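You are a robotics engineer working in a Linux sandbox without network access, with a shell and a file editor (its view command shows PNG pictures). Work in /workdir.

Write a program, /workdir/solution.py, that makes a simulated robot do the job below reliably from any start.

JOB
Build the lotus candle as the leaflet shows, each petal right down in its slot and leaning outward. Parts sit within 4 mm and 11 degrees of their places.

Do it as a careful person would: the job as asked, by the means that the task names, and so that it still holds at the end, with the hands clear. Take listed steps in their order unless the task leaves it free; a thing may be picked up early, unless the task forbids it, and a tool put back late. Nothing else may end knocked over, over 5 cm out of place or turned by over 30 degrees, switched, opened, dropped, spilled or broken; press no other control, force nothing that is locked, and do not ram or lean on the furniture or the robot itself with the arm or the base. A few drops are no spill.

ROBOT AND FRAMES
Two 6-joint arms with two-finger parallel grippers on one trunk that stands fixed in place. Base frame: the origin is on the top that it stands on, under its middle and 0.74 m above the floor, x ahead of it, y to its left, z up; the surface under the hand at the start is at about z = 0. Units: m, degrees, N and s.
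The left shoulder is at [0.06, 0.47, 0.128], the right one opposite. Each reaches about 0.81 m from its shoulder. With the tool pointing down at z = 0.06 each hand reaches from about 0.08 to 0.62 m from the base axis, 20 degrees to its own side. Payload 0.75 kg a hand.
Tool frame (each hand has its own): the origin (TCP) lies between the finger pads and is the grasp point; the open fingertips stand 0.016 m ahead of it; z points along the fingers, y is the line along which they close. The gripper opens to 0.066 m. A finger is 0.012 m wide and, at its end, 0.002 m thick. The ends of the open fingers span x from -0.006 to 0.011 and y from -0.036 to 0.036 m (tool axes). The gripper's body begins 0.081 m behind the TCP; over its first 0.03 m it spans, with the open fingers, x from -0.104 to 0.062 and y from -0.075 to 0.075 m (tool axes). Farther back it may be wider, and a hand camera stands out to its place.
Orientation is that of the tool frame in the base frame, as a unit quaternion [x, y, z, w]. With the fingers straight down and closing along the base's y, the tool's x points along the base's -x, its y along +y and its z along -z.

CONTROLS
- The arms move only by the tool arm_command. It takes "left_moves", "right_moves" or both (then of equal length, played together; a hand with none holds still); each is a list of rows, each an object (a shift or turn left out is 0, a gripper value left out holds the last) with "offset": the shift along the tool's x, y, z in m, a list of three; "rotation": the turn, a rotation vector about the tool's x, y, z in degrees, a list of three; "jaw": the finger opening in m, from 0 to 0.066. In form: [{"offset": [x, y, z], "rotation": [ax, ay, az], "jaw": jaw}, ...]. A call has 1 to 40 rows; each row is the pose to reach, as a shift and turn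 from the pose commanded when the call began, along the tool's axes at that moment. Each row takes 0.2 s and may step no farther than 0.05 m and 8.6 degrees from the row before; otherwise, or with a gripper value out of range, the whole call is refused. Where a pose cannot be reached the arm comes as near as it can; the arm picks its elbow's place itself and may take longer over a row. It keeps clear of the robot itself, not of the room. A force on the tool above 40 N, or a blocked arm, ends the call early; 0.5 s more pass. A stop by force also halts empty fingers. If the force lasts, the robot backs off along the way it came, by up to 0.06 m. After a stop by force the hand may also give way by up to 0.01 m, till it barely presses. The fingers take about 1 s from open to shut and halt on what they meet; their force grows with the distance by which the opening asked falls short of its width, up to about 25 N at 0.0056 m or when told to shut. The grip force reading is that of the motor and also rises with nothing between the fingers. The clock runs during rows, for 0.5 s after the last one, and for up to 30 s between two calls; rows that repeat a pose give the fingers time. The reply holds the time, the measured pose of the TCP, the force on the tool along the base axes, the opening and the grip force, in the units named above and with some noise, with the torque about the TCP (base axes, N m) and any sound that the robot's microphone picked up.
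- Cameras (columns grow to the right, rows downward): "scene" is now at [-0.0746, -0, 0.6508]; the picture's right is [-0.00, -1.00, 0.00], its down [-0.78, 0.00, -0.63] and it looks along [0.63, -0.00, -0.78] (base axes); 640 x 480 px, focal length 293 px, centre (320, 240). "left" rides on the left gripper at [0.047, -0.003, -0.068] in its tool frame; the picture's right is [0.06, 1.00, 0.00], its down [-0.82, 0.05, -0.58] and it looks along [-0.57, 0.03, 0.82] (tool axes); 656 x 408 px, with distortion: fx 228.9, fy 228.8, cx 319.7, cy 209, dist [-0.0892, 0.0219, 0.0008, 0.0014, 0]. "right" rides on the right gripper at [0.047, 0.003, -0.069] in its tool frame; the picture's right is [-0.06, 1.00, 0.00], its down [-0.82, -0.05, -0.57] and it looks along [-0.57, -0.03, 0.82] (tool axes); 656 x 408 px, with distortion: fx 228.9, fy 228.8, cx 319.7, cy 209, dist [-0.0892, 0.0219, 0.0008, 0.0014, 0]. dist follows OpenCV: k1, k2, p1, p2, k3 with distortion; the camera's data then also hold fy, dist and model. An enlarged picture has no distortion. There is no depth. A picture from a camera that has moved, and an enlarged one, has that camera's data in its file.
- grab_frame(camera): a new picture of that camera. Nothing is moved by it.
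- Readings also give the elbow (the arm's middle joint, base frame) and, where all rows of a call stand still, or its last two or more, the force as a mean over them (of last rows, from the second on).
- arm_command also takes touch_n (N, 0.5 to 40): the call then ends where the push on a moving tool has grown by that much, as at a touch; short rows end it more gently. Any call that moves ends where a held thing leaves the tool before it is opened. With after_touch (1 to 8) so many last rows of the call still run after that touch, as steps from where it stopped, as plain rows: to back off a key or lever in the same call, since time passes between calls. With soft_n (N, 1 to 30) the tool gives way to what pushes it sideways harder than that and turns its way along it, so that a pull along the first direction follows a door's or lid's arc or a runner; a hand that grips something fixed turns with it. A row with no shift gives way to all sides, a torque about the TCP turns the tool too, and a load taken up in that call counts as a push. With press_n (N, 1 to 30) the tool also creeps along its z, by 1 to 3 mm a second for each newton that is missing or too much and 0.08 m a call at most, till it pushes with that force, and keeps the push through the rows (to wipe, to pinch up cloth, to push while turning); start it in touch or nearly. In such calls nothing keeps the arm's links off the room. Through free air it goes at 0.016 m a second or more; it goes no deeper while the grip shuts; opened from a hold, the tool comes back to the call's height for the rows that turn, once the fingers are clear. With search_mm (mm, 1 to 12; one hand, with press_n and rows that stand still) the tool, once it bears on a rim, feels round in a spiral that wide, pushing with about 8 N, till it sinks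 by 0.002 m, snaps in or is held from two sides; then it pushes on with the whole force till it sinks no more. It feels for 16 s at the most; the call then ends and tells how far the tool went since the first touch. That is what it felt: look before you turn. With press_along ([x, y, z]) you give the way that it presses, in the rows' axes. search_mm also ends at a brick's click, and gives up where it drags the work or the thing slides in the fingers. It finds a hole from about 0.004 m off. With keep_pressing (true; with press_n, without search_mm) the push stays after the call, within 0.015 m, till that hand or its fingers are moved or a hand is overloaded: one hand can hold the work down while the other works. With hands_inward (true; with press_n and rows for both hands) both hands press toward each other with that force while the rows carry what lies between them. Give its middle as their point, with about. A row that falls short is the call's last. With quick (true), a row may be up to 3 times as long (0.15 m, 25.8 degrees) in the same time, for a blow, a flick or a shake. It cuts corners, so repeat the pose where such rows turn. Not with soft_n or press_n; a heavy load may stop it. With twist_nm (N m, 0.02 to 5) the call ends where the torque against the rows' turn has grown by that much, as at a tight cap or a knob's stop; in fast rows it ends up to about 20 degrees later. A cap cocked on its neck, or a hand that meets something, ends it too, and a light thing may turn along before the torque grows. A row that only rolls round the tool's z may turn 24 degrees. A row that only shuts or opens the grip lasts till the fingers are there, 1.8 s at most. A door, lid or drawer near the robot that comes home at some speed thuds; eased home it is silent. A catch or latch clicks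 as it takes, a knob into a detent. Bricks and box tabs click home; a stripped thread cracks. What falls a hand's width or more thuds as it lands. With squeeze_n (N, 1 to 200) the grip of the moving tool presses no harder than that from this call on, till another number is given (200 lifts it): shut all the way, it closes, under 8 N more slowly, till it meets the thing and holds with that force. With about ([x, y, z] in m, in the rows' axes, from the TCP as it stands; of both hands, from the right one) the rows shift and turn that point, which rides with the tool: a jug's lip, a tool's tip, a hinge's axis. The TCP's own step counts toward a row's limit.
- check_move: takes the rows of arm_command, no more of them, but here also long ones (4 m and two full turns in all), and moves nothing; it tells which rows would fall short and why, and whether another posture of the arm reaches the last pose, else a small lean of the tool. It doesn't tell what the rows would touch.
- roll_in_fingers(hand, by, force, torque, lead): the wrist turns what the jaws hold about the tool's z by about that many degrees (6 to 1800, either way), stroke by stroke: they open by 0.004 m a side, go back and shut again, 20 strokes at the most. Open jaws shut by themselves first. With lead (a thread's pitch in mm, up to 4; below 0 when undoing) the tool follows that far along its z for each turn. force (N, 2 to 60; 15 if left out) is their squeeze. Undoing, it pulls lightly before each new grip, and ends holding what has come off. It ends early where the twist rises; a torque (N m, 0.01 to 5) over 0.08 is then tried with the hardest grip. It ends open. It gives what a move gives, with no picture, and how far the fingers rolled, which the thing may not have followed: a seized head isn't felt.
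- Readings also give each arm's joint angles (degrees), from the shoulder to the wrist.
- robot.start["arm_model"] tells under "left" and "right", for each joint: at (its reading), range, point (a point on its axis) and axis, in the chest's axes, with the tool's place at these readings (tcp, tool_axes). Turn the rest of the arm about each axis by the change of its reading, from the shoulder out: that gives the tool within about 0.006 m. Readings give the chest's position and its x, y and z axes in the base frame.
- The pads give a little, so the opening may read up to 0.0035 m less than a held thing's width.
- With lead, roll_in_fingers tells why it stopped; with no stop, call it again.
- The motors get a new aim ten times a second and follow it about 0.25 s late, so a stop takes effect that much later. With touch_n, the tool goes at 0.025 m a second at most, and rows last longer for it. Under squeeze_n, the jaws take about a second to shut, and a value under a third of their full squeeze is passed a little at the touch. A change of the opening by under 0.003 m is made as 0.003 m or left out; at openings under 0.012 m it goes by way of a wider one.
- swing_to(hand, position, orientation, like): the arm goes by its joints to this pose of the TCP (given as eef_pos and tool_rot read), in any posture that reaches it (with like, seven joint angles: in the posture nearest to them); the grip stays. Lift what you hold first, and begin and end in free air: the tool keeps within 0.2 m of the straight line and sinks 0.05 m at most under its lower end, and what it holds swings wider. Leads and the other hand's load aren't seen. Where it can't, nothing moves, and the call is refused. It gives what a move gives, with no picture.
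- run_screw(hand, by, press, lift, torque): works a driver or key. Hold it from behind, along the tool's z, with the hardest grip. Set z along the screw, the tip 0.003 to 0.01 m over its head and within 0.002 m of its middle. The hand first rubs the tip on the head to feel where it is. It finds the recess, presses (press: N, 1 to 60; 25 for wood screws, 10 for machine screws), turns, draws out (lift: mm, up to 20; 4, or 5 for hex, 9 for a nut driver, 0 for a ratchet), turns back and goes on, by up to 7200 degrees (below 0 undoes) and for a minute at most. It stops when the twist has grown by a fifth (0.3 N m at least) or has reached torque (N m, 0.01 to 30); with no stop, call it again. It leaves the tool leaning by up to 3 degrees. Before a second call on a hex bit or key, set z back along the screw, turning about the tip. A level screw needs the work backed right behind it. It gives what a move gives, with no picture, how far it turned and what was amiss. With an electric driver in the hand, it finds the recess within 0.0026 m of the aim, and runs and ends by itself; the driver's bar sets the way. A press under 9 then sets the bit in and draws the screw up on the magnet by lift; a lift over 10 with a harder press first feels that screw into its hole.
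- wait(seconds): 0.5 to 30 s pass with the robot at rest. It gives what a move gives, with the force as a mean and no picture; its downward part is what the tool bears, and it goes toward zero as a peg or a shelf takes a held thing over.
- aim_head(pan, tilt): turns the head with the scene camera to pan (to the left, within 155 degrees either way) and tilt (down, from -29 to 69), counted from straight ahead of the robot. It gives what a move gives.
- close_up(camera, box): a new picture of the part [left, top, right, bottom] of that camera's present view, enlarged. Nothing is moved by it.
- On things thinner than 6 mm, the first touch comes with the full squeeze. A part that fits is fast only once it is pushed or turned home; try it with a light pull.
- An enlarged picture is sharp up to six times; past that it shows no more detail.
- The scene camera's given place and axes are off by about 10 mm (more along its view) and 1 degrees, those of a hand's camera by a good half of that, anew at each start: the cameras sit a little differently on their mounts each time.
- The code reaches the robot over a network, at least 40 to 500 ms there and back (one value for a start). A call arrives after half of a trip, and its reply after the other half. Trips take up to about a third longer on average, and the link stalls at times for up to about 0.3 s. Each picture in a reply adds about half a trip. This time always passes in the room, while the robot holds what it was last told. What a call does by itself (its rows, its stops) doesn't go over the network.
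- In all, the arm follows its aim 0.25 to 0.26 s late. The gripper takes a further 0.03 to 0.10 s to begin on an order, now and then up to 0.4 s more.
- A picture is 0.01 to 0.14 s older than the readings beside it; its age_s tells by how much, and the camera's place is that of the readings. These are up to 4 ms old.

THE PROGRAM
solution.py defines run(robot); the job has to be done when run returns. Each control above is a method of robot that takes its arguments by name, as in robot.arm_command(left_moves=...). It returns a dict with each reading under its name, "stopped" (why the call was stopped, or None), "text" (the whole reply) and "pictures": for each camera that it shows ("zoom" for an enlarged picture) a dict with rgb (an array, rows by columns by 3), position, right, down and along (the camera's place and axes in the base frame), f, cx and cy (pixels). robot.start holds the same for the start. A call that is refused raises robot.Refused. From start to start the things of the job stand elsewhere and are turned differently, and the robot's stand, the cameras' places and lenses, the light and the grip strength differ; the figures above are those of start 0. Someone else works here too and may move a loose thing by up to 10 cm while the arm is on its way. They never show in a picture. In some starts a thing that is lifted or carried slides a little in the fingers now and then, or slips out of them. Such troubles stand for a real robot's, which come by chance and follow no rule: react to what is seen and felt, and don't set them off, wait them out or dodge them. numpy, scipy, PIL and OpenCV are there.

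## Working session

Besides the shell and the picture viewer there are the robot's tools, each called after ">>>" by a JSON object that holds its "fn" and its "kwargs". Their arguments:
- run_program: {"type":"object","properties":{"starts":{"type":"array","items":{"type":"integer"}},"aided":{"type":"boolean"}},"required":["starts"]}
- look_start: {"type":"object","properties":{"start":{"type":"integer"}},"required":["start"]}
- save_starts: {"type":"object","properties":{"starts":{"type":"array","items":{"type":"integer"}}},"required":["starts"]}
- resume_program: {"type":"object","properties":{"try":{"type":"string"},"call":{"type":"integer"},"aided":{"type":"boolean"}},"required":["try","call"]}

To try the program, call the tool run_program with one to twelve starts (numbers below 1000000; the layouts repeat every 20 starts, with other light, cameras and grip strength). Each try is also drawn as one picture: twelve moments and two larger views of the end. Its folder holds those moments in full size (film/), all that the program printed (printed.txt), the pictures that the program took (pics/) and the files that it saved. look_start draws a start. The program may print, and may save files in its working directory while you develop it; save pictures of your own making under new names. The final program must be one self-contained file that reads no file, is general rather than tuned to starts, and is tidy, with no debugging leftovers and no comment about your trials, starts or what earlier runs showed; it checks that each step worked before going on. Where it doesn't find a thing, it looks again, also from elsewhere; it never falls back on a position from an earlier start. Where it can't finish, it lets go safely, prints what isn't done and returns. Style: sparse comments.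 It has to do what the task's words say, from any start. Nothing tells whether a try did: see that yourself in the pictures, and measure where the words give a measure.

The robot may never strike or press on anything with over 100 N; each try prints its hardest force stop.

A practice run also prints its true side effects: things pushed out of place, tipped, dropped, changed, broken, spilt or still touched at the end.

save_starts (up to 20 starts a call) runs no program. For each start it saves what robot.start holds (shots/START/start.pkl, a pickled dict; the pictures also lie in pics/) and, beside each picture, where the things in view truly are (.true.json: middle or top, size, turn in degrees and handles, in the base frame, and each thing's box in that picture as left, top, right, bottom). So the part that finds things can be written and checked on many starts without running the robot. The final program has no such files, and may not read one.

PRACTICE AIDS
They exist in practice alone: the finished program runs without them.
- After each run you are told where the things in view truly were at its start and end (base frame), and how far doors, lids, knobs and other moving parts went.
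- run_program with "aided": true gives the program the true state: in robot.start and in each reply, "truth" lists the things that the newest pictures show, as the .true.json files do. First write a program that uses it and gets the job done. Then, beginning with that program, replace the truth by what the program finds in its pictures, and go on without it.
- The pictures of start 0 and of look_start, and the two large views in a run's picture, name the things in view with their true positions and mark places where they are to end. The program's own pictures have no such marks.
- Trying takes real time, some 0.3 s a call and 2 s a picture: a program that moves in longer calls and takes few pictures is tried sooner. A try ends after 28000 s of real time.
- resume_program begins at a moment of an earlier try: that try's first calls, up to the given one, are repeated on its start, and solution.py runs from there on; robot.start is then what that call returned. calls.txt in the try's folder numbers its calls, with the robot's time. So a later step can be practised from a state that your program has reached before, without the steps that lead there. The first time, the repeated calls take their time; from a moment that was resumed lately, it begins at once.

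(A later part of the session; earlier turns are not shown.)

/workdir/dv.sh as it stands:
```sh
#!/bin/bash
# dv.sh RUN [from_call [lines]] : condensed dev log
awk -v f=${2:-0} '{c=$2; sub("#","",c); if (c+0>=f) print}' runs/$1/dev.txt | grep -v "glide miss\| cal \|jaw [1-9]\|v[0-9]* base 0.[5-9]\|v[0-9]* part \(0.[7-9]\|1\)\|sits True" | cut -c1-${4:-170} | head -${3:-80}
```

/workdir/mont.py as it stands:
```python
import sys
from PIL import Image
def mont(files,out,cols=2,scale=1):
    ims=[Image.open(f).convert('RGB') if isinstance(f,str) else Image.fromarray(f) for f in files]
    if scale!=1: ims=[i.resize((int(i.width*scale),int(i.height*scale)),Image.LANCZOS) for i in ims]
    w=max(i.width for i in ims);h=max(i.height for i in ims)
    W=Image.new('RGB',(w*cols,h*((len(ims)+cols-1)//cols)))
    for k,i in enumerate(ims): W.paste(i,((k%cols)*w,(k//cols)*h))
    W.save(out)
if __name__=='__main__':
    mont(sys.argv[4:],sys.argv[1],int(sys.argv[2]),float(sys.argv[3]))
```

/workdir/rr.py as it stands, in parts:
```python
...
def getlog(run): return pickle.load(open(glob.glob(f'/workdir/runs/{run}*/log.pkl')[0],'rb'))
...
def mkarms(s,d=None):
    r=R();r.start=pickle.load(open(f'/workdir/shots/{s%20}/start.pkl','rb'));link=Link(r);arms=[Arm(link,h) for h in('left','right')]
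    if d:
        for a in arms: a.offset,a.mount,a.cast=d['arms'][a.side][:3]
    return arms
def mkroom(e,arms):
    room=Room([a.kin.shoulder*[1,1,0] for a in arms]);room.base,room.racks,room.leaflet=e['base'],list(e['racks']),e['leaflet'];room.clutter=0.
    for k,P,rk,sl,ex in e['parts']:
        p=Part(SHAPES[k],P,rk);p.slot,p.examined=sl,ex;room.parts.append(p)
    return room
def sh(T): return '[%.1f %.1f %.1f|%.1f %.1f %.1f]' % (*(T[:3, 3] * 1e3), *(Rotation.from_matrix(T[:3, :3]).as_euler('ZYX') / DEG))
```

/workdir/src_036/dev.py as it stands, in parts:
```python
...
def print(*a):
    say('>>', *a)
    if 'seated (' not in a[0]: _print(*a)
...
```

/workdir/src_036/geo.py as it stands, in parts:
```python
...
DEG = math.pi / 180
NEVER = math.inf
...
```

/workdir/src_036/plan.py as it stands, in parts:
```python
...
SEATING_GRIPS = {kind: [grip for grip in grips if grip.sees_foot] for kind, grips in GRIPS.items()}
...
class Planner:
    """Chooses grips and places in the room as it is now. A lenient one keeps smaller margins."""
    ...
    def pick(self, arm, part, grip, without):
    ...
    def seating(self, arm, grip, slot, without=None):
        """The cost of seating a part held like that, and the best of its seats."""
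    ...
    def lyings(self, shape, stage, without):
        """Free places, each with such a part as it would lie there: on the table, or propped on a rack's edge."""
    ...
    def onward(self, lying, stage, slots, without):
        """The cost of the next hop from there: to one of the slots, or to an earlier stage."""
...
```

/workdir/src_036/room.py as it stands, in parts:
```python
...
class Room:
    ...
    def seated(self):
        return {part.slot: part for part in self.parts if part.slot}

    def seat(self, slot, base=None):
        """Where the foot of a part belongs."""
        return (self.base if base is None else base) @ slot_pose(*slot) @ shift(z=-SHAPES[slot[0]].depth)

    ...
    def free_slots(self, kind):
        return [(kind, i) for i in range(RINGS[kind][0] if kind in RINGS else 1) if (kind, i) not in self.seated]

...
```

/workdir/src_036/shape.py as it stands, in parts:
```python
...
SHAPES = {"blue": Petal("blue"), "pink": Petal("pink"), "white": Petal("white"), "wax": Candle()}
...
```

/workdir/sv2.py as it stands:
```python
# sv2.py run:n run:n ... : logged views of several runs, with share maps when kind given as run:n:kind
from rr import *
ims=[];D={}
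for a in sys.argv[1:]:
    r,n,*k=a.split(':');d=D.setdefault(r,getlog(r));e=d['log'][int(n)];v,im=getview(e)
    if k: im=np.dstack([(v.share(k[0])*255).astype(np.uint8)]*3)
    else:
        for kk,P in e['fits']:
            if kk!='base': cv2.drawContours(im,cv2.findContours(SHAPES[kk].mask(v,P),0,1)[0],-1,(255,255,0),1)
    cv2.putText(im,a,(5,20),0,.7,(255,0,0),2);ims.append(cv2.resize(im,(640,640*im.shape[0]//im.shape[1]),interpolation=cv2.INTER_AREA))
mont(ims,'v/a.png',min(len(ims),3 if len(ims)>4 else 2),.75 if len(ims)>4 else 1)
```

View /workdir/v/a.png

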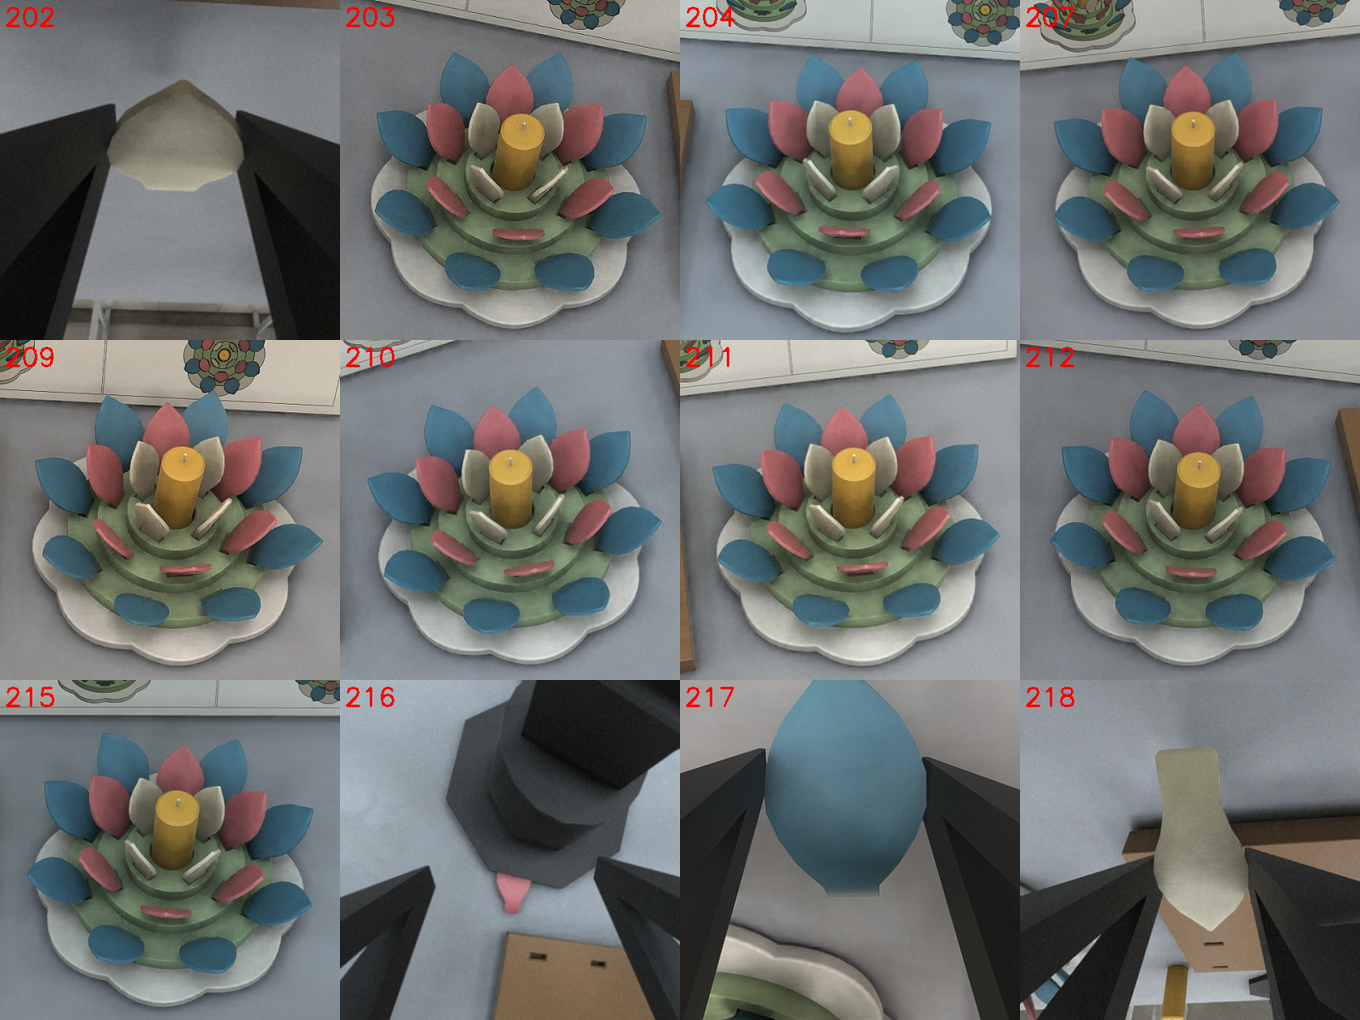

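```bash
cd /workdir && cp solution_036.py solution.py && for s in 202 218; do echo == $s; n=$(grep -n DROP runs/038_start$s/dev.txt | tail -1 | cut -d' ' -f2- | grep -o '#[0-9]*' | tr -d '#'); ./dv.sh 038_start$s $n 48 150; done
```

```text
== 202
1574.8 #600 DROP
1577.9 #602   jaw 0.0 -> 0.0
1577.9 #602 >> Trouble: dropped
1577.9 #602 recover 
1586.7 #612 survey 8s v206 2 whR(417,-361) whL(264,-62) waL(122,-110) seated 16
1586.7 #612 examine 
1608.4 #616    part_at 0.79
1608.4 #616 identify 11s [207, 208] ('[265.3 -100.1 46.8|165.1 36.5 76.7]', False)
1608.4 #616 plan 12s None
1608.4 #616 plan 13s None
1608.4 #616 make_room 
1654.0 #621   jaw 0.0 -> 36.1
1656.7 #623 lay [87.1 99.0 2.4|-30.0 64.7 -0.0]
1682.1 #637 survey 8s v214 2 piL(119,80) whR(417,-361) whL(262,-60) waL(122,-110) seated 15
1682.1 #637 examine 
1701.4 #641    part_at 0.75
1701.4 #641 identify 10s [215, 216] ('[265.0 -99.9 46.7|165.1 36.5 76.7]', False)
1701.4 #641 plan 21s w8 left L [265.0 -99.9 46.7|165.1 36.5 76.7]->('table', None) p-20 k4.0 c30.1 open13
1701.4 #641 plan 21s w8 left L [265.0 -99.9 46.7|165.1 36.5 76.7]->('table', None) p4 k4.0 c29.2 open13
1748.2 #647   jaw 0.0 -> 3.5
1750.1 #649   v218 part 0.69 n32 [-0.2 1.6 0.5|4.9 6.4 2.2]
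1750.1 #649 lay [447.4 322.6 11.1|107.0 49.3 80.1]
1786.3 #652   v219 part 0.39 n31 [0.1 1.4 -0.2|4.5 0.4 -2.2]
1792.7 #655 plan 6s w37 left L [86.7 99.2 2.3|-30.0 68.8 0.0]->('table', ('pink', 2)) p-60 k0.0 c12.1 open13
1792.7 #655 plan 10s w37 right L [86.7 99.2 2.3|-30.0 68.8 0.0]->('table', ('pink', 2)) p-60 k0.0 c2.8 open13
1830.9 #663   jaw 0.0 -> 36.1
1832.9 #665 lay [188.4 -220.0 2.8|180.0 68.8 0.0]
1857.8 #671 plan 6s w37 right L [188.4 -220.0 2.3|180.0 68.8 0.0]->('table', ('pink', 2)) p-90 k0.0 c12.1 open13
1857.8 #671 plan 0s w37 right L [188.4 -220.0 2.3|180.0 68.8 0.0]->('pink', 2) p-30 k0.3 c2.7 open13
1875.5 #677   jaw 0.0 -> 36.5
1877.4 #679 lay [120.0 198.4 3.6|-90.0 68.8 0.0]
1910.5 #685 plan 7s w37 left L [120.0 198.4 2.3|-90.0 68.8 0.0]->('table', ('pink', 2)) p-90 k0.0 c12.1 open13
1910.5 #685 plan 0s w37 right L [120.0 198.4 2.3|-90.0 68.8 0.0]->('pink', 2) p-30 k0.3 c2.7 open13
1931.0 #693   jaw 0.0 -> 36.5
1932.9 #695 lay [80.0 238.4 3.3|-90.0 68.8 0.0]
1951.6 #700 plan 6s w37 left L [80.0 238.4 2.3|-90.0 68.8 0.0]->('table', ('pink', 2)) p-90 k0.0 c12.1 open13
1951.6 #700 plan 0s w37 right L [80.0 238.4 2.3|-90.0 68.8 0.0]->('pink', 2) p-30 k0.3 c2.7 open13
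1967.0 #705   jaw 0.0 -> 36.5
1968.9 #707 lay [60.8 -176.7 2.8|-60.0 68.8 0.0]
1996.8 #712 plan 8s w37 right L [60.8 -176.7 2.3|-60.0 68.8 0.0]->('table', ('pink', 2)) p-70 k0.0 c12.1 open13
1996.8 #712 plan 0s w37 right L [60.8 -176.7 2.3|-60.0 68.8 0.0]->('pink', 2) p-30 k0.3 c2.7 open13
2014.5 #717   jaw 0.0 -> 36.5
2016.9 #719 lay [112.9 -191.0 2.4|-150.0 64.7 -0.0]
2047.9 #725 plan 7s w37 right L [113.3 -190.8 2.3|-150.0 68.8 0.0]->('table', ('pink', 2)) p-80 k0.0 c12.1 open13
2047.9 #725 plan 0s w37 right L [113.3 -190.8 2.3|-150.0 68.8 0.0]->('pink', 2) p-30 k0.3 c2.7 open13
2068.2 #733   jaw 0.0 -> 36.4
2070.6 #735 lay [47.1 -191.0 2.4|-30.0 64.7 -0.0]
2101.4 #741 plan 7s w37 right L [46.7 -190.8 2.3|-30.0 68.8 0.0]->('table', ('pink', 2)) p-90 k0.0 c12.1 open13
== 218
1322.1 #573 DROP
1323.3 #574 CALL arm_command None ['heard: thud']
1324.9 #575   jaw 0.0 -> 0.0
1324.9 #575 >> Trouble: dropped
1324.9 #575 recover 
1331.4 #585 survey 4s v202 2 whR(372,-492) whL(438,-207) waL(180,-262) seated 16
1331.4 #585 examine 
1347.1 #589    part_at 0.92
1347.1 #589 identify 1s [203, 204] ('[433.7 -244.3 2.5|76.5 80.7 6.2]', False)
1347.1 #589 plan 3s w31 right R [366.2 -492.2 8.1|-0.0 3.6 -0.1]->('white', 0) p-10 k0.0 c0.7 open13
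1364.6 #595   jaw 0.0 -> 30.1
1367.4 #597 seat ('white', 0)
1382.5 #607 >> The white petal is seated (17 of 19).
1382.5 #607 plan 5s w31 right L [433.7 -244.3 2.5|76.5 80.7 6.2]->('table', ('white', 2)) p-100 k0.0 c15.0 open13
1382.5 #607 plan 8s w31 right L [433.7 -244.3 2.5|76.5 80.7 6.2]->('table', ('white', 2)) p-110 k0.0 c13.8 open13
1408.1 #614   jaw 0.0 -> 30.2
1409.9 #616 lay [376.6 79.0 2.2|118.6 59.0 0.0]
1427.6 #621 plan 6s w31 left L [376.6 79.0 1.7|118.6 59.0 0.0]->('table', ('white', 2)) p-70 k0.0 c12.4 open13
1427.6 #621 plan 10s w31 left L [376.6 79.0 1.7|118.6 59.0 0.0]->('table', ('white', 2)) p-70 k0.0 c12.3 open13
1462.8 #630   jaw 0.0 -> 30.2
1464.6 #632 lay [323.9 50.3 2.2|118.6 59.0 0.0]
1481.5 #637 plan 7s w31 left L [323.9 50.3 1.7|118.6 59.0 0.0]->('table', ('white', 2)) p-70 k0.0 c12.4 open13
1481.5 #637 plan 10s w31 left L [323.9 50.3 1.7|118.6 59.0 0.0]->('table', ('white', 2)) p-70 k0.0 c12.3 open13
1505.8 #642   jaw 0.0 -> 30.2
1507.6 #644 lay [341.5 59.8 2.2|118.6 59.0 0.0]
1523.0 #649 plan 7s w31 left L [341.5 59.8 1.7|118.6 59.0 0.0]->('table', ('white', 2)) p-70 k0.0 c12.4 open13
1523.0 #649 plan 10s w31 left L [341.5 59.8 1.7|118.6 59.0 0.0]->('table', ('white', 2)) p-70 k0.0 c12.3 open13
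1549.7 #655   jaw 0.0 -> 30.2
1551.5 #657 lay [359.0 69.4 2.2|118.6 59.0 0.0]
1568.0 #662 plan 6s w31 left L [359.0 69.4 1.7|118.6 59.0 0.0]->('table', ('white', 2)) p-70 k0.0 c12.4 open13
1568.0 #662 plan 11s w31 left L [359.0 69.4 1.7|118.6 59.0 0.0]->('table', ('white', 2)) p-70 k0.0 c12.3 open13
1595.3 #669   jaw 0.0 -> 30.2
1597.2 #671 lay [203.6 70.9 2.2|28.6 59.0 -0.0]
1616.8 #676 plan 9s w31 left L [203.6 70.9 1.7|28.6 59.0 -0.0]->('table', ('white', 2)) p-70 k0.0 c12.5 open13
1616.8 #676 plan 14s w31 left L [203.6 70.9 1.7|28.6 59.0 -0.0]->('table', ('white', 2)) p-70 k0.0 c12.3 open13
1652.9 #682   jaw 0.0 -> 30.2
1654.9 #684 lay [194.0 88.5 2.2|28.6 59.0 -0.0]
1670.9 #689 plan 8s w31 right L [194.0 88.5 1.7|28.6 59.0 -0.0]->('table', ('white', 2)) p-80 k0.0 c12.5 open13
1670.9 #689 plan 11s w31 left L [194.0 88.5 1.7|28.6 59.0 -0.0]->('table', ('white', 2)) p-70 k0.0 c12.3 open13
1708.2 #697   jaw 0.0 -> 30.2
1710.0 #699 lay [323.9 50.3 2.2|118.6 59.0 0.0]
1728.1 #704 plan 8s w31 right L [323.9 50.3 1.7|118.6 59.0 0.0]->('table', ('white', 2)) p-80 k0.0 c12.5 open13
1728.1 #704 plan 12s w31 right L [323.9 50.3 1.7|118.6 59.0 0.0]->('table', ('white', 2)) p-90 k0.0 c12.4 open13
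1757.2 #710   jaw 0.0 -> 30.2
1759.0 #712 lay [341.5 59.8 2.2|118.6 59.0 0.0]
1773.7 #717 plan 4s w31 right L [341.5 59.8 1.7|118.6 59.0 0.0]->('table', ('white', 2)) p-80 k0.0 c13.3 open13
1773.7 #717 plan 5s w31 left L [341.5 59.8 1.7|118.6 59.0 0.0]->('table', ('white', 2)) p-59 k0.0 c13.0 open13
1793.3 #724   jaw 0.0 -> 30.2
```

```bash
cd /workdir && grep -c . runs/038_start202/dev.txt; grep 'survey\|>>' runs/038_start202/dev.txt | tail -8 | cut -c1-160;  tail -22 runs/038_start202/dev.txt | grep 'plan\|lay\|seat' | cut -c1-150; echo == 217; n=$(grep -n DROP runs/038_start217/dev.txt | tail -1 | cut -d' ' -f2- | grep -o '#[0-9]*' | tr -d '#'); ./dv.sh 038_start217 $n 90 150 | grep -v 'jaw\|part_at'
```

```text
1392
1586.7 #612 survey 8s v206 2 whR(417,-361) whL(264,-62) waL(122,-110) seated 16
1682.1 #637 survey 8s v214 2 piL(119,80) whR(417,-361) whL(262,-60) waL(122,-110) seated 15
2548.5 #885 >> The pink petal is seated (16 of 19).
2555.5 #893 survey 5s v271 2 whR(417,-361) whL(480,344) waL(122,-110) seated 16
2621.2 #921 >> The white petal is seated (17 of 19).
7207.8 #2115 >> Trouble: the grip missed the white petal
7216.6 #2125 survey 4s v549 2 whL(447,127) waL(122,-110) seated 17
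7462.9 #2188 >> Not seated: white petal 3, candle 1
7315.0 #2151 lay [476.8 119.1 2.2|179.7 59.0 0.0]
7337.6 #2157 plan 8s w31 left L [476.8 119.1 1.7|179.7 59.0 0.0]->('table', ('white', 2)) p-40 k0.0 c14.0 open13
7337.6 #2157 plan 14s w31 left L [476.8 119.1 1.7|179.7 59.0 0.0]->('table', ('white', 2)) p-50 k0.0 c12.7 open13
7378.4 #2167 lay [165.3 100.8 2.2|-0.3 59.0 0.0]
7404.1 #2173 plan 9s w31 left L [165.3 100.8 1.7|-0.3 59.0 0.0]->('table', ('white', 2)) p-40 k0.0 c14.0 open13
7404.1 #2173 plan 11s w31 left L [165.3 100.8 1.7|-0.3 59.0 0.0]->('table', ('white', 2)) p-69 k0.5 c13.3 open13
7434.5 #2180 lay [165.5 140.8 2.2|-0.3 59.0 0.0]
7462.9 #2188 >> Not seated: white petal 3, candle 1
== 217
1043.7 #401 DROP
1046.8 #403 >> Trouble: dropped
1046.8 #403 recover 
1054.4 #413 survey 8s v137 2 piR(251,-443) piL(353,-264) piL(454,-111) whR(423,-341) whR(407,-391) whR(392,-441) whR(376,-491) waL(201,-111) seated 11
1054.4 #413 examine 
1076.0 #417 identify 3s [138, 139] ('[437.4 -118.2 30.5|2.8 -41.6 -172.0]', False)
1076.0 #417 plan 6s w37 right R [240.2 -440.1 7.9|-15.0 3.0 0.9]->('pink', 4) p0 k0.5 c0.7 open13
1098.0 #423 seat ('pink', 4)
1115.7 #433 >> The pink petal is seated (12 of 19).
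1115.7 #433 plan 15s w41 right L [315.6 -272.6 2.1|11.6 68.5 0.1]->('table', ('pink', 0)) p-57 k4.0 c8.4 open13
1148.1 #441 lay [113.3 -110.8 2.8|-150.0 68.8 0.0]
1176.3 #447 plan 5s w37 right L [113.3 -110.8 2.3|-150.0 68.8 0.0]->('pink', 0) p-30 k0.0 c1.1 open13
1196.8 #456 seat ('pink', 0)
1219.4 #468   sits False [0.6 0.5 3.7|0.2 5.1 -0.0]
1227.7 #473 >> The pink petal is seated (13 of 19).
1227.7 #473 plan 6s None
1227.7 #473 plan 8s None
1227.7 #473 make_room 
1264.8 #479 lay [98.1 -98.7 1.6|-120.0 38.8 0.0]
1298.2 #494 survey 8s v163 2 blL(80,-129) whR(423,-341) whR(407,-391) whR(392,-441) whR(376,-492) waL(201,-111) seated 12
1298.2 #494 plan 3s w41 right L [99.6 -96.1 2.0|-120.0 53.9 0.0]->('table', ('blue', 7)) p-50 k0.0 c12.1 open13
1298.2 #494 plan 5s w41 right L [99.6 -96.1 2.0|-120.0 53.9 0.0]->('table', ('blue', 7)) p-50 k0.0 c12.1 open13
1332.4 #501 lay [116.1 -0.4 2.6|-30.0 53.9 0.0]
1354.3 #507 plan 4s w41 left L [116.1 -0.4 2.0|-30.0 53.9 0.0]->('table', ('blue', 7)) p-59 k0.0 c12.1 open13
1354.3 #507 plan 5s w41 left L [116.1 -0.4 2.0|-30.0 53.9 0.0]->('table', ('blue', 7)) p-59 k0.0 c12.1 open13
1386.5 #518 lay [183.9 -0.4 2.5|-150.0 53.9 0.0]
1403.1 #523 plan 4s w41 left L [183.9 -0.4 2.0|-150.0 53.9 0.0]->('table', ('blue', 7)) p-70 k0.0 c12.1 open13
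1403.1 #523 plan 6s w41 left L [183.9 -0.4 2.0|-150.0 53.9 0.0]->('table', ('blue', 7)) p-70 k0.0 c12.1 open13
1422.6 #529 lay [176.1 9.6 2.5|-30.0 53.9 0.0]
1439.3 #534 plan 4s w41 left L [176.1 9.6 2.0|-30.0 53.9 0.0]->('table', ('blue', 7)) p-59 k0.0 c12.1 open13
1439.3 #534 plan 6s w41 left L [176.1 9.6 2.0|-30.0 53.9 0.0]->('table', ('blue', 7)) p-59 k0.0 c12.1 open13
1464.3 #541 lay [183.9 -0.4 2.5|-150.0 53.9 0.0]
1484.9 #547 plan 4s w41 left L [183.9 -0.4 2.0|-150.0 53.9 0.0]->('table', ('blue', 7)) p-60 k0.0 c12.1 open13
1484.9 #547 plan 6s w41 left L [183.9 -0.4 2.0|-150.0 53.9 0.0]->('table', ('blue', 7)) p-60 k0.0 c12.1 open13
1507.6 #555 lay [169.6 13.9 2.5|-120.0 53.9 0.0]
1521.8 #560 plan 3s w41 left L [169.6 13.9 2.0|-120.0 53.9 0.0]->('table', ('blue', 7)) p-80 k0.0 c12.1 open13
1521.8 #560 plan 5s w41 left L [169.6 13.9 2.0|-120.0 53.9 0.0]->('table', ('blue', 7)) p-50 k0.0 c12.1 open13
1550.5 #570 lay [176.1 9.6 2.5|-30.0 53.9 0.0]
1566.6 #575 plan 4s w41 left L [176.1 9.6 2.0|-30.0 53.9 0.0]->('table', ('blue', 7)) p-80 k0.0 c12.1 open13
1566.6 #575 plan 6s w41 left L [176.1 9.6 2.0|-30.0 53.9 0.0]->('table', ('blue', 7)) p-90 k0.0 c12.1 open13
1587.9 #582 lay [150.0 19.1 2.5|-90.0 53.9 0.0]
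1603.0 #587 plan 3s w41 left L [150.0 19.1 2.0|-90.0 53.9 0.0]->('table', ('blue', 7)) p-40 k0.0 c12.1 open13
1603.0 #587 plan 5s w41 left L [150.0 19.1 2.0|-90.0 53.9 0.0]->('table', ('blue', 7)) p-50 k0.0 c12.1 open13
1622.8 #593 lay [116.1 -0.4 2.5|-30.0 53.9 0.0]
1638.1 #598 plan 4s w41 left L [116.1 -0.4 2.0|-30.0 53.9 0.0]->('table', ('blue', 7)) p-40 k0.0 c12.1 open13
1638.1 #598 plan 7s w41 left L [116.1 -0.4 2.0|-30.0 53.9 0.0]->('table', ('blue', 7)) p-40 k0.0 c12.1 open13
1663.8 #607 lay [110.4 6.1 2.5|60.0 53.9 0.0]
1680.2 #612 plan 4s w41 left L [110.4 6.1 2.0|60.0 53.9 0.0]->('table', ('blue', 7)) p-40 k0.0 c12.1 open13
1680.2 #612 plan 6s w41 left L [110.4 6.1 2.0|60.0 53.9 0.0]->('table', ('blue', 7)) p-50 k0.0 c12.1 open13
1708.4 #621 lay [116.1 -0.4 2.5|-30.0 53.9 0.0]
1725.0 #626 plan 4s w41 left L [116.1 -0.4 2.0|-30.0 53.9 0.0]->('table', ('blue', 7)) p-40 k0.0 c12.1 open13
1725.0 #626 plan 6s w41 left L [116.1 -0.4 2.0|-30.0 53.9 0.0]->('table', ('blue', 7)) p-40 k0.0 c12.1 open13
1746.9 #633 lay [183.5 -0.6 1.9|-150.0 50.7 0.0]
1768.0 #639 plan 4s w41 left L [183.9 -0.4 2.0|-150.0 53.9 0.0]->('table', ('blue', 7)) p-40 k0.3 c12.6 open13
1768.0 #639 plan 7s w41 left L [183.9 -0.4 2.0|-150.0 53.9 0.0]->('table', ('blue', 7)) p-50 k0.0 c12.1 open13
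1793.2 #648 lay [249.1 -10.0 2.5|180.0 53.9 0.0]
1807.4 #653 plan 4s w41 left L [249.1 -10.0 2.0|180.0 53.9 0.0]->('table', ('blue', 7)) p-40 k0.3 c12.6 open13
1807.4 #653 plan 7s w41 left L [249.1 -10.0 2.0|180.0 53.9 0.0]->('table', ('blue', 7)) p-50 k0.0 c12.1 open13
1837.5 #662 lay [110.4 6.1 2.5|60.0 53.9 0.0]
1858.7 #668 plan 4s w41 left L [110.4 6.1 2.0|60.0 53.9 0.0]->('table', ('blue', 7)) p-30 k0.0 c12.1 open13
1858.7 #668 plan 3s w41 left L [110.4 6.1 2.0|60.0 53.9 0.0]->('table', ('blue', 7)) p-50 k0.0 c12.1 open13
1877.3 #675 lay [130.0 0.9 2.5|90.0 53.9 0.0]
1890.6 #680 plan 3s w41 left L [130.0 0.9 2.0|90.0 53.9 0.0]->('table', ('blue', 7)) p-30 k0.0 c12.1 open13
1890.6 #680 plan 3s w41 left L [130.0 0.9 2.0|90.0 53.9 0.0]->('table', ('blue', 7)) p-30 k0.0 c12.1 open13
1911.4 #689 lay [96.1 20.4 2.5|30.0 53.9 0.0]
1925.6 #694 plan 2s w41 left L [96.1 20.4 2.0|30.0 53.9 0.0]->('table', ('blue', 7)) p-50 k0.0 c12.1 open13
1925.6 #694 plan 4s w41 left L [96.1 20.4 2.0|30.0 53.9 0.0]->('table', ('blue', 7)) p-50 k0.0 c12.1 open13
1943.8 #701 lay [110.4 6.1 2.5|60.0 53.9 0.0]
```

```bash
cd /workdir && cat lib.py && cat > t45.py <<'E'
from rr import *
for run,n in (('038_start218',204),('038_start202',271),('038_start217',163)):
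    d=getlog(run);arms=mkarms(int(run[-3:]),d);room=mkroom(d['log'][n+1]['room'],arms)
    kind='blue' if '217' in run else 'white'
    print(run,sh(room.base),[s for s in room.free_slots(kind)],'leaflet',sh(room.leaflet))
    P=Planner(room,arms,True)
    for slot in (room.free_slots(kind) if kind=='blue' else [(kind,i) for i in range(4)]):
        occ=room.seated.get(slot)
        for arm in arms:
            ok=sorted({round(g.pitch/DEG) for g in SEATING_GRIPS[kind] if P.seating(arm,g,slot,occ)[0]<NEVER})
            print('  ',slot,'occ' if occ else '   ',np.round(room.seat(slot)[:2,3]*1e3),arm.side,ok[:3],ok[-3:])
        ly=P.lyings(SHAPES[kind],0,None)
        c=[P.onward(l,0,[slot],None) for _,l in ly] if not occ else []
        if c: print('     onward',len(c),np.round(sorted(c)[:6],1))
    pk=collections.Counter(round(g.pitch/DEG/5)*5 for _,l in ly[::3] for g in SEATING_GRIPS[kind] for a in arms if g.cost<1.1 and P.pick(a,l,g,None))
    print('  pickable',sorted(pk.items()))
E
python t45.py
```

```text
import sys,pickle
import numpy as np
np.set_printoptions(precision=2,suppress=True,linewidth=200)
def load(*names):
    g={}
    for n in names: exec(compile(open(f'/workdir/src/{n}.py').read(),f'src/{n}.py','exec'),g)
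    return g
038_start218 [338.7 -114.7 0.0|-7.9 0.0 0.0] [('white', 0), ('white', 2)] leaflet [528.7 -173.6 0.0|-3.3 0.0 0.0]
   ('white', 0)     [360. -98.] left [0, 10, 11] [0, 10, 11]
   ('white', 0)     [360. -98.] right [-30, -29, -28] [10, 11, 15]
     onward 60 [7.6 7.6 7.6 7.6 7.6 7.6]
   ('white', 1) occ [322. -93.] left [15] [15]
   ('white', 1) occ [322. -93.] right [-50, -45, -42] [10, 11, 15]
   ('white', 2)     [ 317. -131.] left [] []
   ('white', 2)     [ 317. -131.] right [-29, -28, -20] [10, 11, 15]
     onward 60 [12.2 12.3 12.3 12.3 12.4 12.4]
   ('white', 3) occ [ 355. -136.] left [-50, -45, -42] [-30, -29, -28]
   ('white', 3) occ [ 355. -136.] right [-50, -45, -42] [10, 11, 15]
  pickable [(-50, 129), (-40, 92), (-30, 88)]
038_start202 [309.9 -89.2 0.0|-5.9 0.0 0.0] [('white', 1), ('white', 2)] leaflet [522.3 -161.8 0.0|3.3 0.0 0.0]
   ('white', 0) occ [331. -72.] left [-32, -22, -21] [0, 10, 11]
   ('white', 0) occ [331. -72.] right [-42, -41, -40] [10, 11, 15]
   ('white', 1)     [293. -68.] left [0, 5, 9] [10, 11, 15]
   ('white', 1)     [293. -68.] right [-42, -41, -40] [10, 11, 15]
     onward 58 [2.3 2.3 2.3 2.3 2.3 2.3]
   ('white', 2)     [ 289. -106.] left [-42, -41, -40] [0, 10, 11]
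   ('white', 2)     [ 289. -106.] right [-29, -28, -22] [10, 11, 15]
     onward 58 [3.2 3.2 3.2 3.2 3.2 3.2]
   ('white', 3) occ [ 327. -110.] left [-42, -41, -40] [-25, -20, -19]
   ('white', 3) occ [ 327. -110.] right [-42, -41, -40] [10, 11, 15]
  pickable [(-50, 138), (-40, 92), (-30, 83)]
038_start217 [348.2 -106.3 0.0|-0.7 0.0 0.0] [('blue', 7)] leaflet [526.2 -48.9 0.0|0.0 0.0 0.0]
   ('blue', 7)     [ 412. -134.] left [] []
   ('blue', 7)     [ 412. -134.] right [0, 1, 5] [10, 11, 15]
     onward 144 [12. 12. 12. 12. 12. 12.]
  pickable [(-50, 320), (-40, 301), (-30, 241), (-20, 130), (-10, 63)]
```

```bash
cd /workdir && echo == 216; n=$(grep -n DROP runs/038_start216/dev.txt | tail -1 | cut -d' ' -f2- | grep -o '#[0-9]*' | tr -d '#'); ./dv.sh 038_start216 $n 200 150 | grep -v 'jaw\|seat (' | tail -52; echo == 215; ./dv.sh 038_start215 90 70 150 | grep -v 'jaw' | sed -n '/DROP/,$p' | head -48
```

```text
== 216
1070.9 #398 DROP
1073.7 #400 >> Trouble: dropped
1073.7 #400 recover 
1083.5 #411 survey 43s v135 2 piR(321,-434) piR(312,-294) piR(317,-364) piL(197,-478) piL(292,-75) whR(375,-281) whR(379,-333) whR(382,-386) whR(386,-
1083.5 #411 examine 
1122.7 #415    part_at 1.04
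1122.7 #415 identify 1s [136, 137] ('[304.5 -78.1 25.8|170.5 2.7 0.2]', False)
1122.7 #415 plan 9s w37 right R [310.0 -435.2 7.8|7.5 2.7 0.7]->('pink', 5) p-10 k0.0 c0.0 open13
1162.1 #435 >> The pink petal is seated (11 of 19).
1162.1 #435 plan 6s w37 right R [301.1 -294.6 7.8|5.2 2.8 0.9]->('pink', 0) p9 k0.0 c0.4 open13
1191.0 #451   v150 part 0.68 n84 [0.1 0.0 -0.1|0.0 0.4 0.0]
1196.9 #456 >> The pink petal is seated (12 of 19).
1196.9 #456 plan 5s w37 right R [305.5 -365.0 7.9|6.9 2.8 0.9]->('pink', 4) p0 k0.5 c0.7 open13
1232.6 #474 >> The pink petal is seated (13 of 19).
1232.6 #474 plan 16s w48 right L [211.7 -443.3 2.0|-111.6 67.7 0.7]->('table', ('pink', 2)) p-83 k4.0 c10.6 open13
1261.7 #478 CALL check_move None ['every row is in reach']
1277.1 #488 >> Trouble: the grip missed the pink petal
1277.1 #488 recover 
1287.6 #498 survey 43s v163 2 piL(169,-457) whR(375,-281) whR(379,-333) whR(382,-386) whR(385,-438) waL(171,-121) seated 13
1287.6 #498 examine 
1325.9 #502    part_at 0.19
1325.9 #502    part_at 0.14
1325.9 #502 identify 7s [164, 165] None
1325.9 #502 >> Trouble: no pink petal where one was seen
1325.9 #502 recover 
1339.4 #512 survey 36s v168 2 whR(375,-281) whR(379,-333) whR(382,-386) whR(385,-438) waL(171,-121) seated 13
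1339.4 #512 plan 0s None
1339.4 #512 plan 0s None
1339.4 #512 search 
1488.2 #563 examine 
1496.9 #567    part_at 0.13
1496.9 #567    part_at 0.13
1496.9 #567 identify 4s [190, 191] None
1496.9 #567 >> Trouble: no pink petal where one was seen
1496.9 #567 recover 
1507.6 #577 survey 21s v194 2 whR(375,-281) whR(379,-333) whR(382,-386) whR(385,-438) waL(171,-121) seated 13
1507.6 #577 plan 0s None
1507.6 #577 plan 0s None
1507.6 #577 search 
1676.5 #642 >> Not seated: pink petal 3, white petal 1, white petal 2, white petal 3, white petal 4, candle 1
== 215
 250.5 #106 DROP
 252.6 #107 CALL arm_command None ['heard: thud']
 254.1 #108 >> Trouble: dropped
 254.1 #108 recover 
 261.6 #118 survey 5s v44 2 blR(300,141) blR(300,211) blL(487,283) blR(176,278) blL(344,402) blL(407,-63) piR(306,-278) piR(305,-348) piR(235,-347) pi
 261.6 #118 examine 
 277.9 #122    part_at 0.93
 277.9 #122 identify 3s [45, 46] ('[371.2 -45.1 27.6|-25.6 76.5 0.6]', False)
 277.9 #122 plan 13s w41 left L [449.8 293.4 1.5|-14.0 52.8 0.1]->('blue', 6) p-29 k0.0 c0.5 open13
 315.9 #134 seat ('blue', 6)
 338.3 #148   sits False [-1.1 -0.1 2.0|0.2 2.3 -0.0]
 344.7 #153 >> The blue petal is seated (3 of 19).
 344.7 #153 plan 12s w41 left R [280.5 140.7 8.0|1.1 3.4 -0.1]->('blue', 0) p-20 k0.3 c0.6 open13
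 368.7 #159 seat ('blue', 0)
 390.4 #176 >> The blue petal is seated (4 of 19).
 390.4 #176 plan 11s w41 left R [280.3 210.7 7.8|0.8 3.3 -0.3]->('blue', 1) p-9 k0.0 c0.0 open13
 413.9 #184 seat ('blue', 1)
 430.3 #196 >> The blue petal is seated (5 of 19).
 430.3 #196 plan 10s w41 left R [156.1 277.8 8.1|0.8 3.6 -0.1]->('blue', 3) p-9 k0.0 c0.0 open13
 444.7 #198   v72 part 0.15 n71 [0.1 3.7 -0.1|-0.0 -0.1 0.1]
 444.7 #198 >> The blue petal is not as expected; looking again.
 444.7 #198 examine 
 452.3 #202    part_at 0.92
 452.3 #202 identify 3s [73, 74] ('[154.7 280.6 0.8|11.4 25.2 0.6]', False)
 452.3 #202 plan 10s w41 left L [382.3 393.1 1.9|170.0 52.7 4.1]->('blue', 5) p-29 k0.0 c0.8 open13
 478.9 #209 >> Trouble: the left arm cannot go straight there
 478.9 #209 recover 
 481.9 #211 seat ('blue', 5)
 505.6 #225 >> The blue petal is seated (6 of 19).
 512.7 #233 survey 6s v83 2 blR(176,278) blL(405,-62) piR(235,-347) piR(306,-278) piR(305,-348) piR(304,-418) piL(185,-292) piL(76,-231) whR(370,-269)
 512.7 #233 plan 10s w41 left R [156.2 278.1 8.1|0.1 3.7 -0.0]->('blue', 3) p-10 k0.0 c0.0 open13
 533.4 #235   v84 part 0.18 n71 [0.1 3.6 -0.2|0.1 -0.1 -0.8]
 533.4 #235 >> The blue petal is not as expected; looking again.
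 533.4 #235 examine 
 540.9 #239    part_at 0.92
 540.9 #239 identify 3s [85, 86] ('[154.9 280.5 0.8|11.0 24.8 0.2]', False)
 540.9 #239 plan 9s w41 left L [154.9 280.5 0.8|11.0 24.8 0.2]->('blue', 3) p-10 k0.0 c0.8 open13
 563.1 #245 seat ('blue', 3)
 584.2 #258 >> The blue petal is seated (7 of 19).
 584.2 #258 plan 19s w41 right L [371.2 -45.1 27.6|-25.6 76.5 0.6]->('table', ('blue', 7)) p-59 k0.0 c2.6 open13
 628.6 #270 lay [180.0 -140.4 12.3|-90.0 62.6 -0.0]
 653.0 #275 plan 0s w41 right L [180.0 -140.9 2.0|-90.0 53.9 0.0]->('blue', 7) p-20 k0.3 c0.8 open13
 661.3 #278 CALL check_move None ['every row is in reach']
 673.1 #284 seat ('blue', 7)
 678.3 #286 seat ('blue', 7)
 690.8 #297 >> The blue petal is seated (8 of 19).
 696.5 #305 survey 3s v107 2 piR(235,-347) piR(306,-278) piR(304,-418) piR(305,-348) piL(76,-231) piL(185,-292) whR(370,-269) whR(370,-322) whR(369,-3
 696.5 #305 examine 
```

```bash
cd /workdir
awk '{c=$2; sub("#","",c); if (c+0>=474 && c+0<=488) print}' runs/038_start216/dev.txt | cut -c1-150; python sv2.py 038_start216:160 038_start216:164 038_start216:165 038_start215:108 038_start215:95 038_start215:96
```

```text
1232.6 #474   v159 part 0.99 n69 [1.2 -0.1 -0.3|-0.1 1.3 -0.2]
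1232.6 #474   sits True [0.2 0.2 -0.3|-0.2 2.2 -0.2]
1232.6 #474 >> The pink petal is seated (13 of 19).
1232.6 #474 plan 16s w48 right L [211.7 -443.3 2.0|-111.6 67.7 0.7]->('table', ('pink', 2)) p-83 k4.0 c10.6 open13
1261.7 #478 CALL check_move None ['every row is in reach']
1264.4 #480   v160 part 0.70 n90 [1.0 -0.3 0.2|-1.0 0.3 -0.2]
1271.8 #485   glide miss [ 0.9 -0.3  2.8]
1273.5 #486   jaw 0.0 -> 15.7
1275.1 #487   jaw 61.5 -> 58.5
1277.1 #488 >> Trouble: the grip missed the pink petal
1277.1 #488 recover 
```

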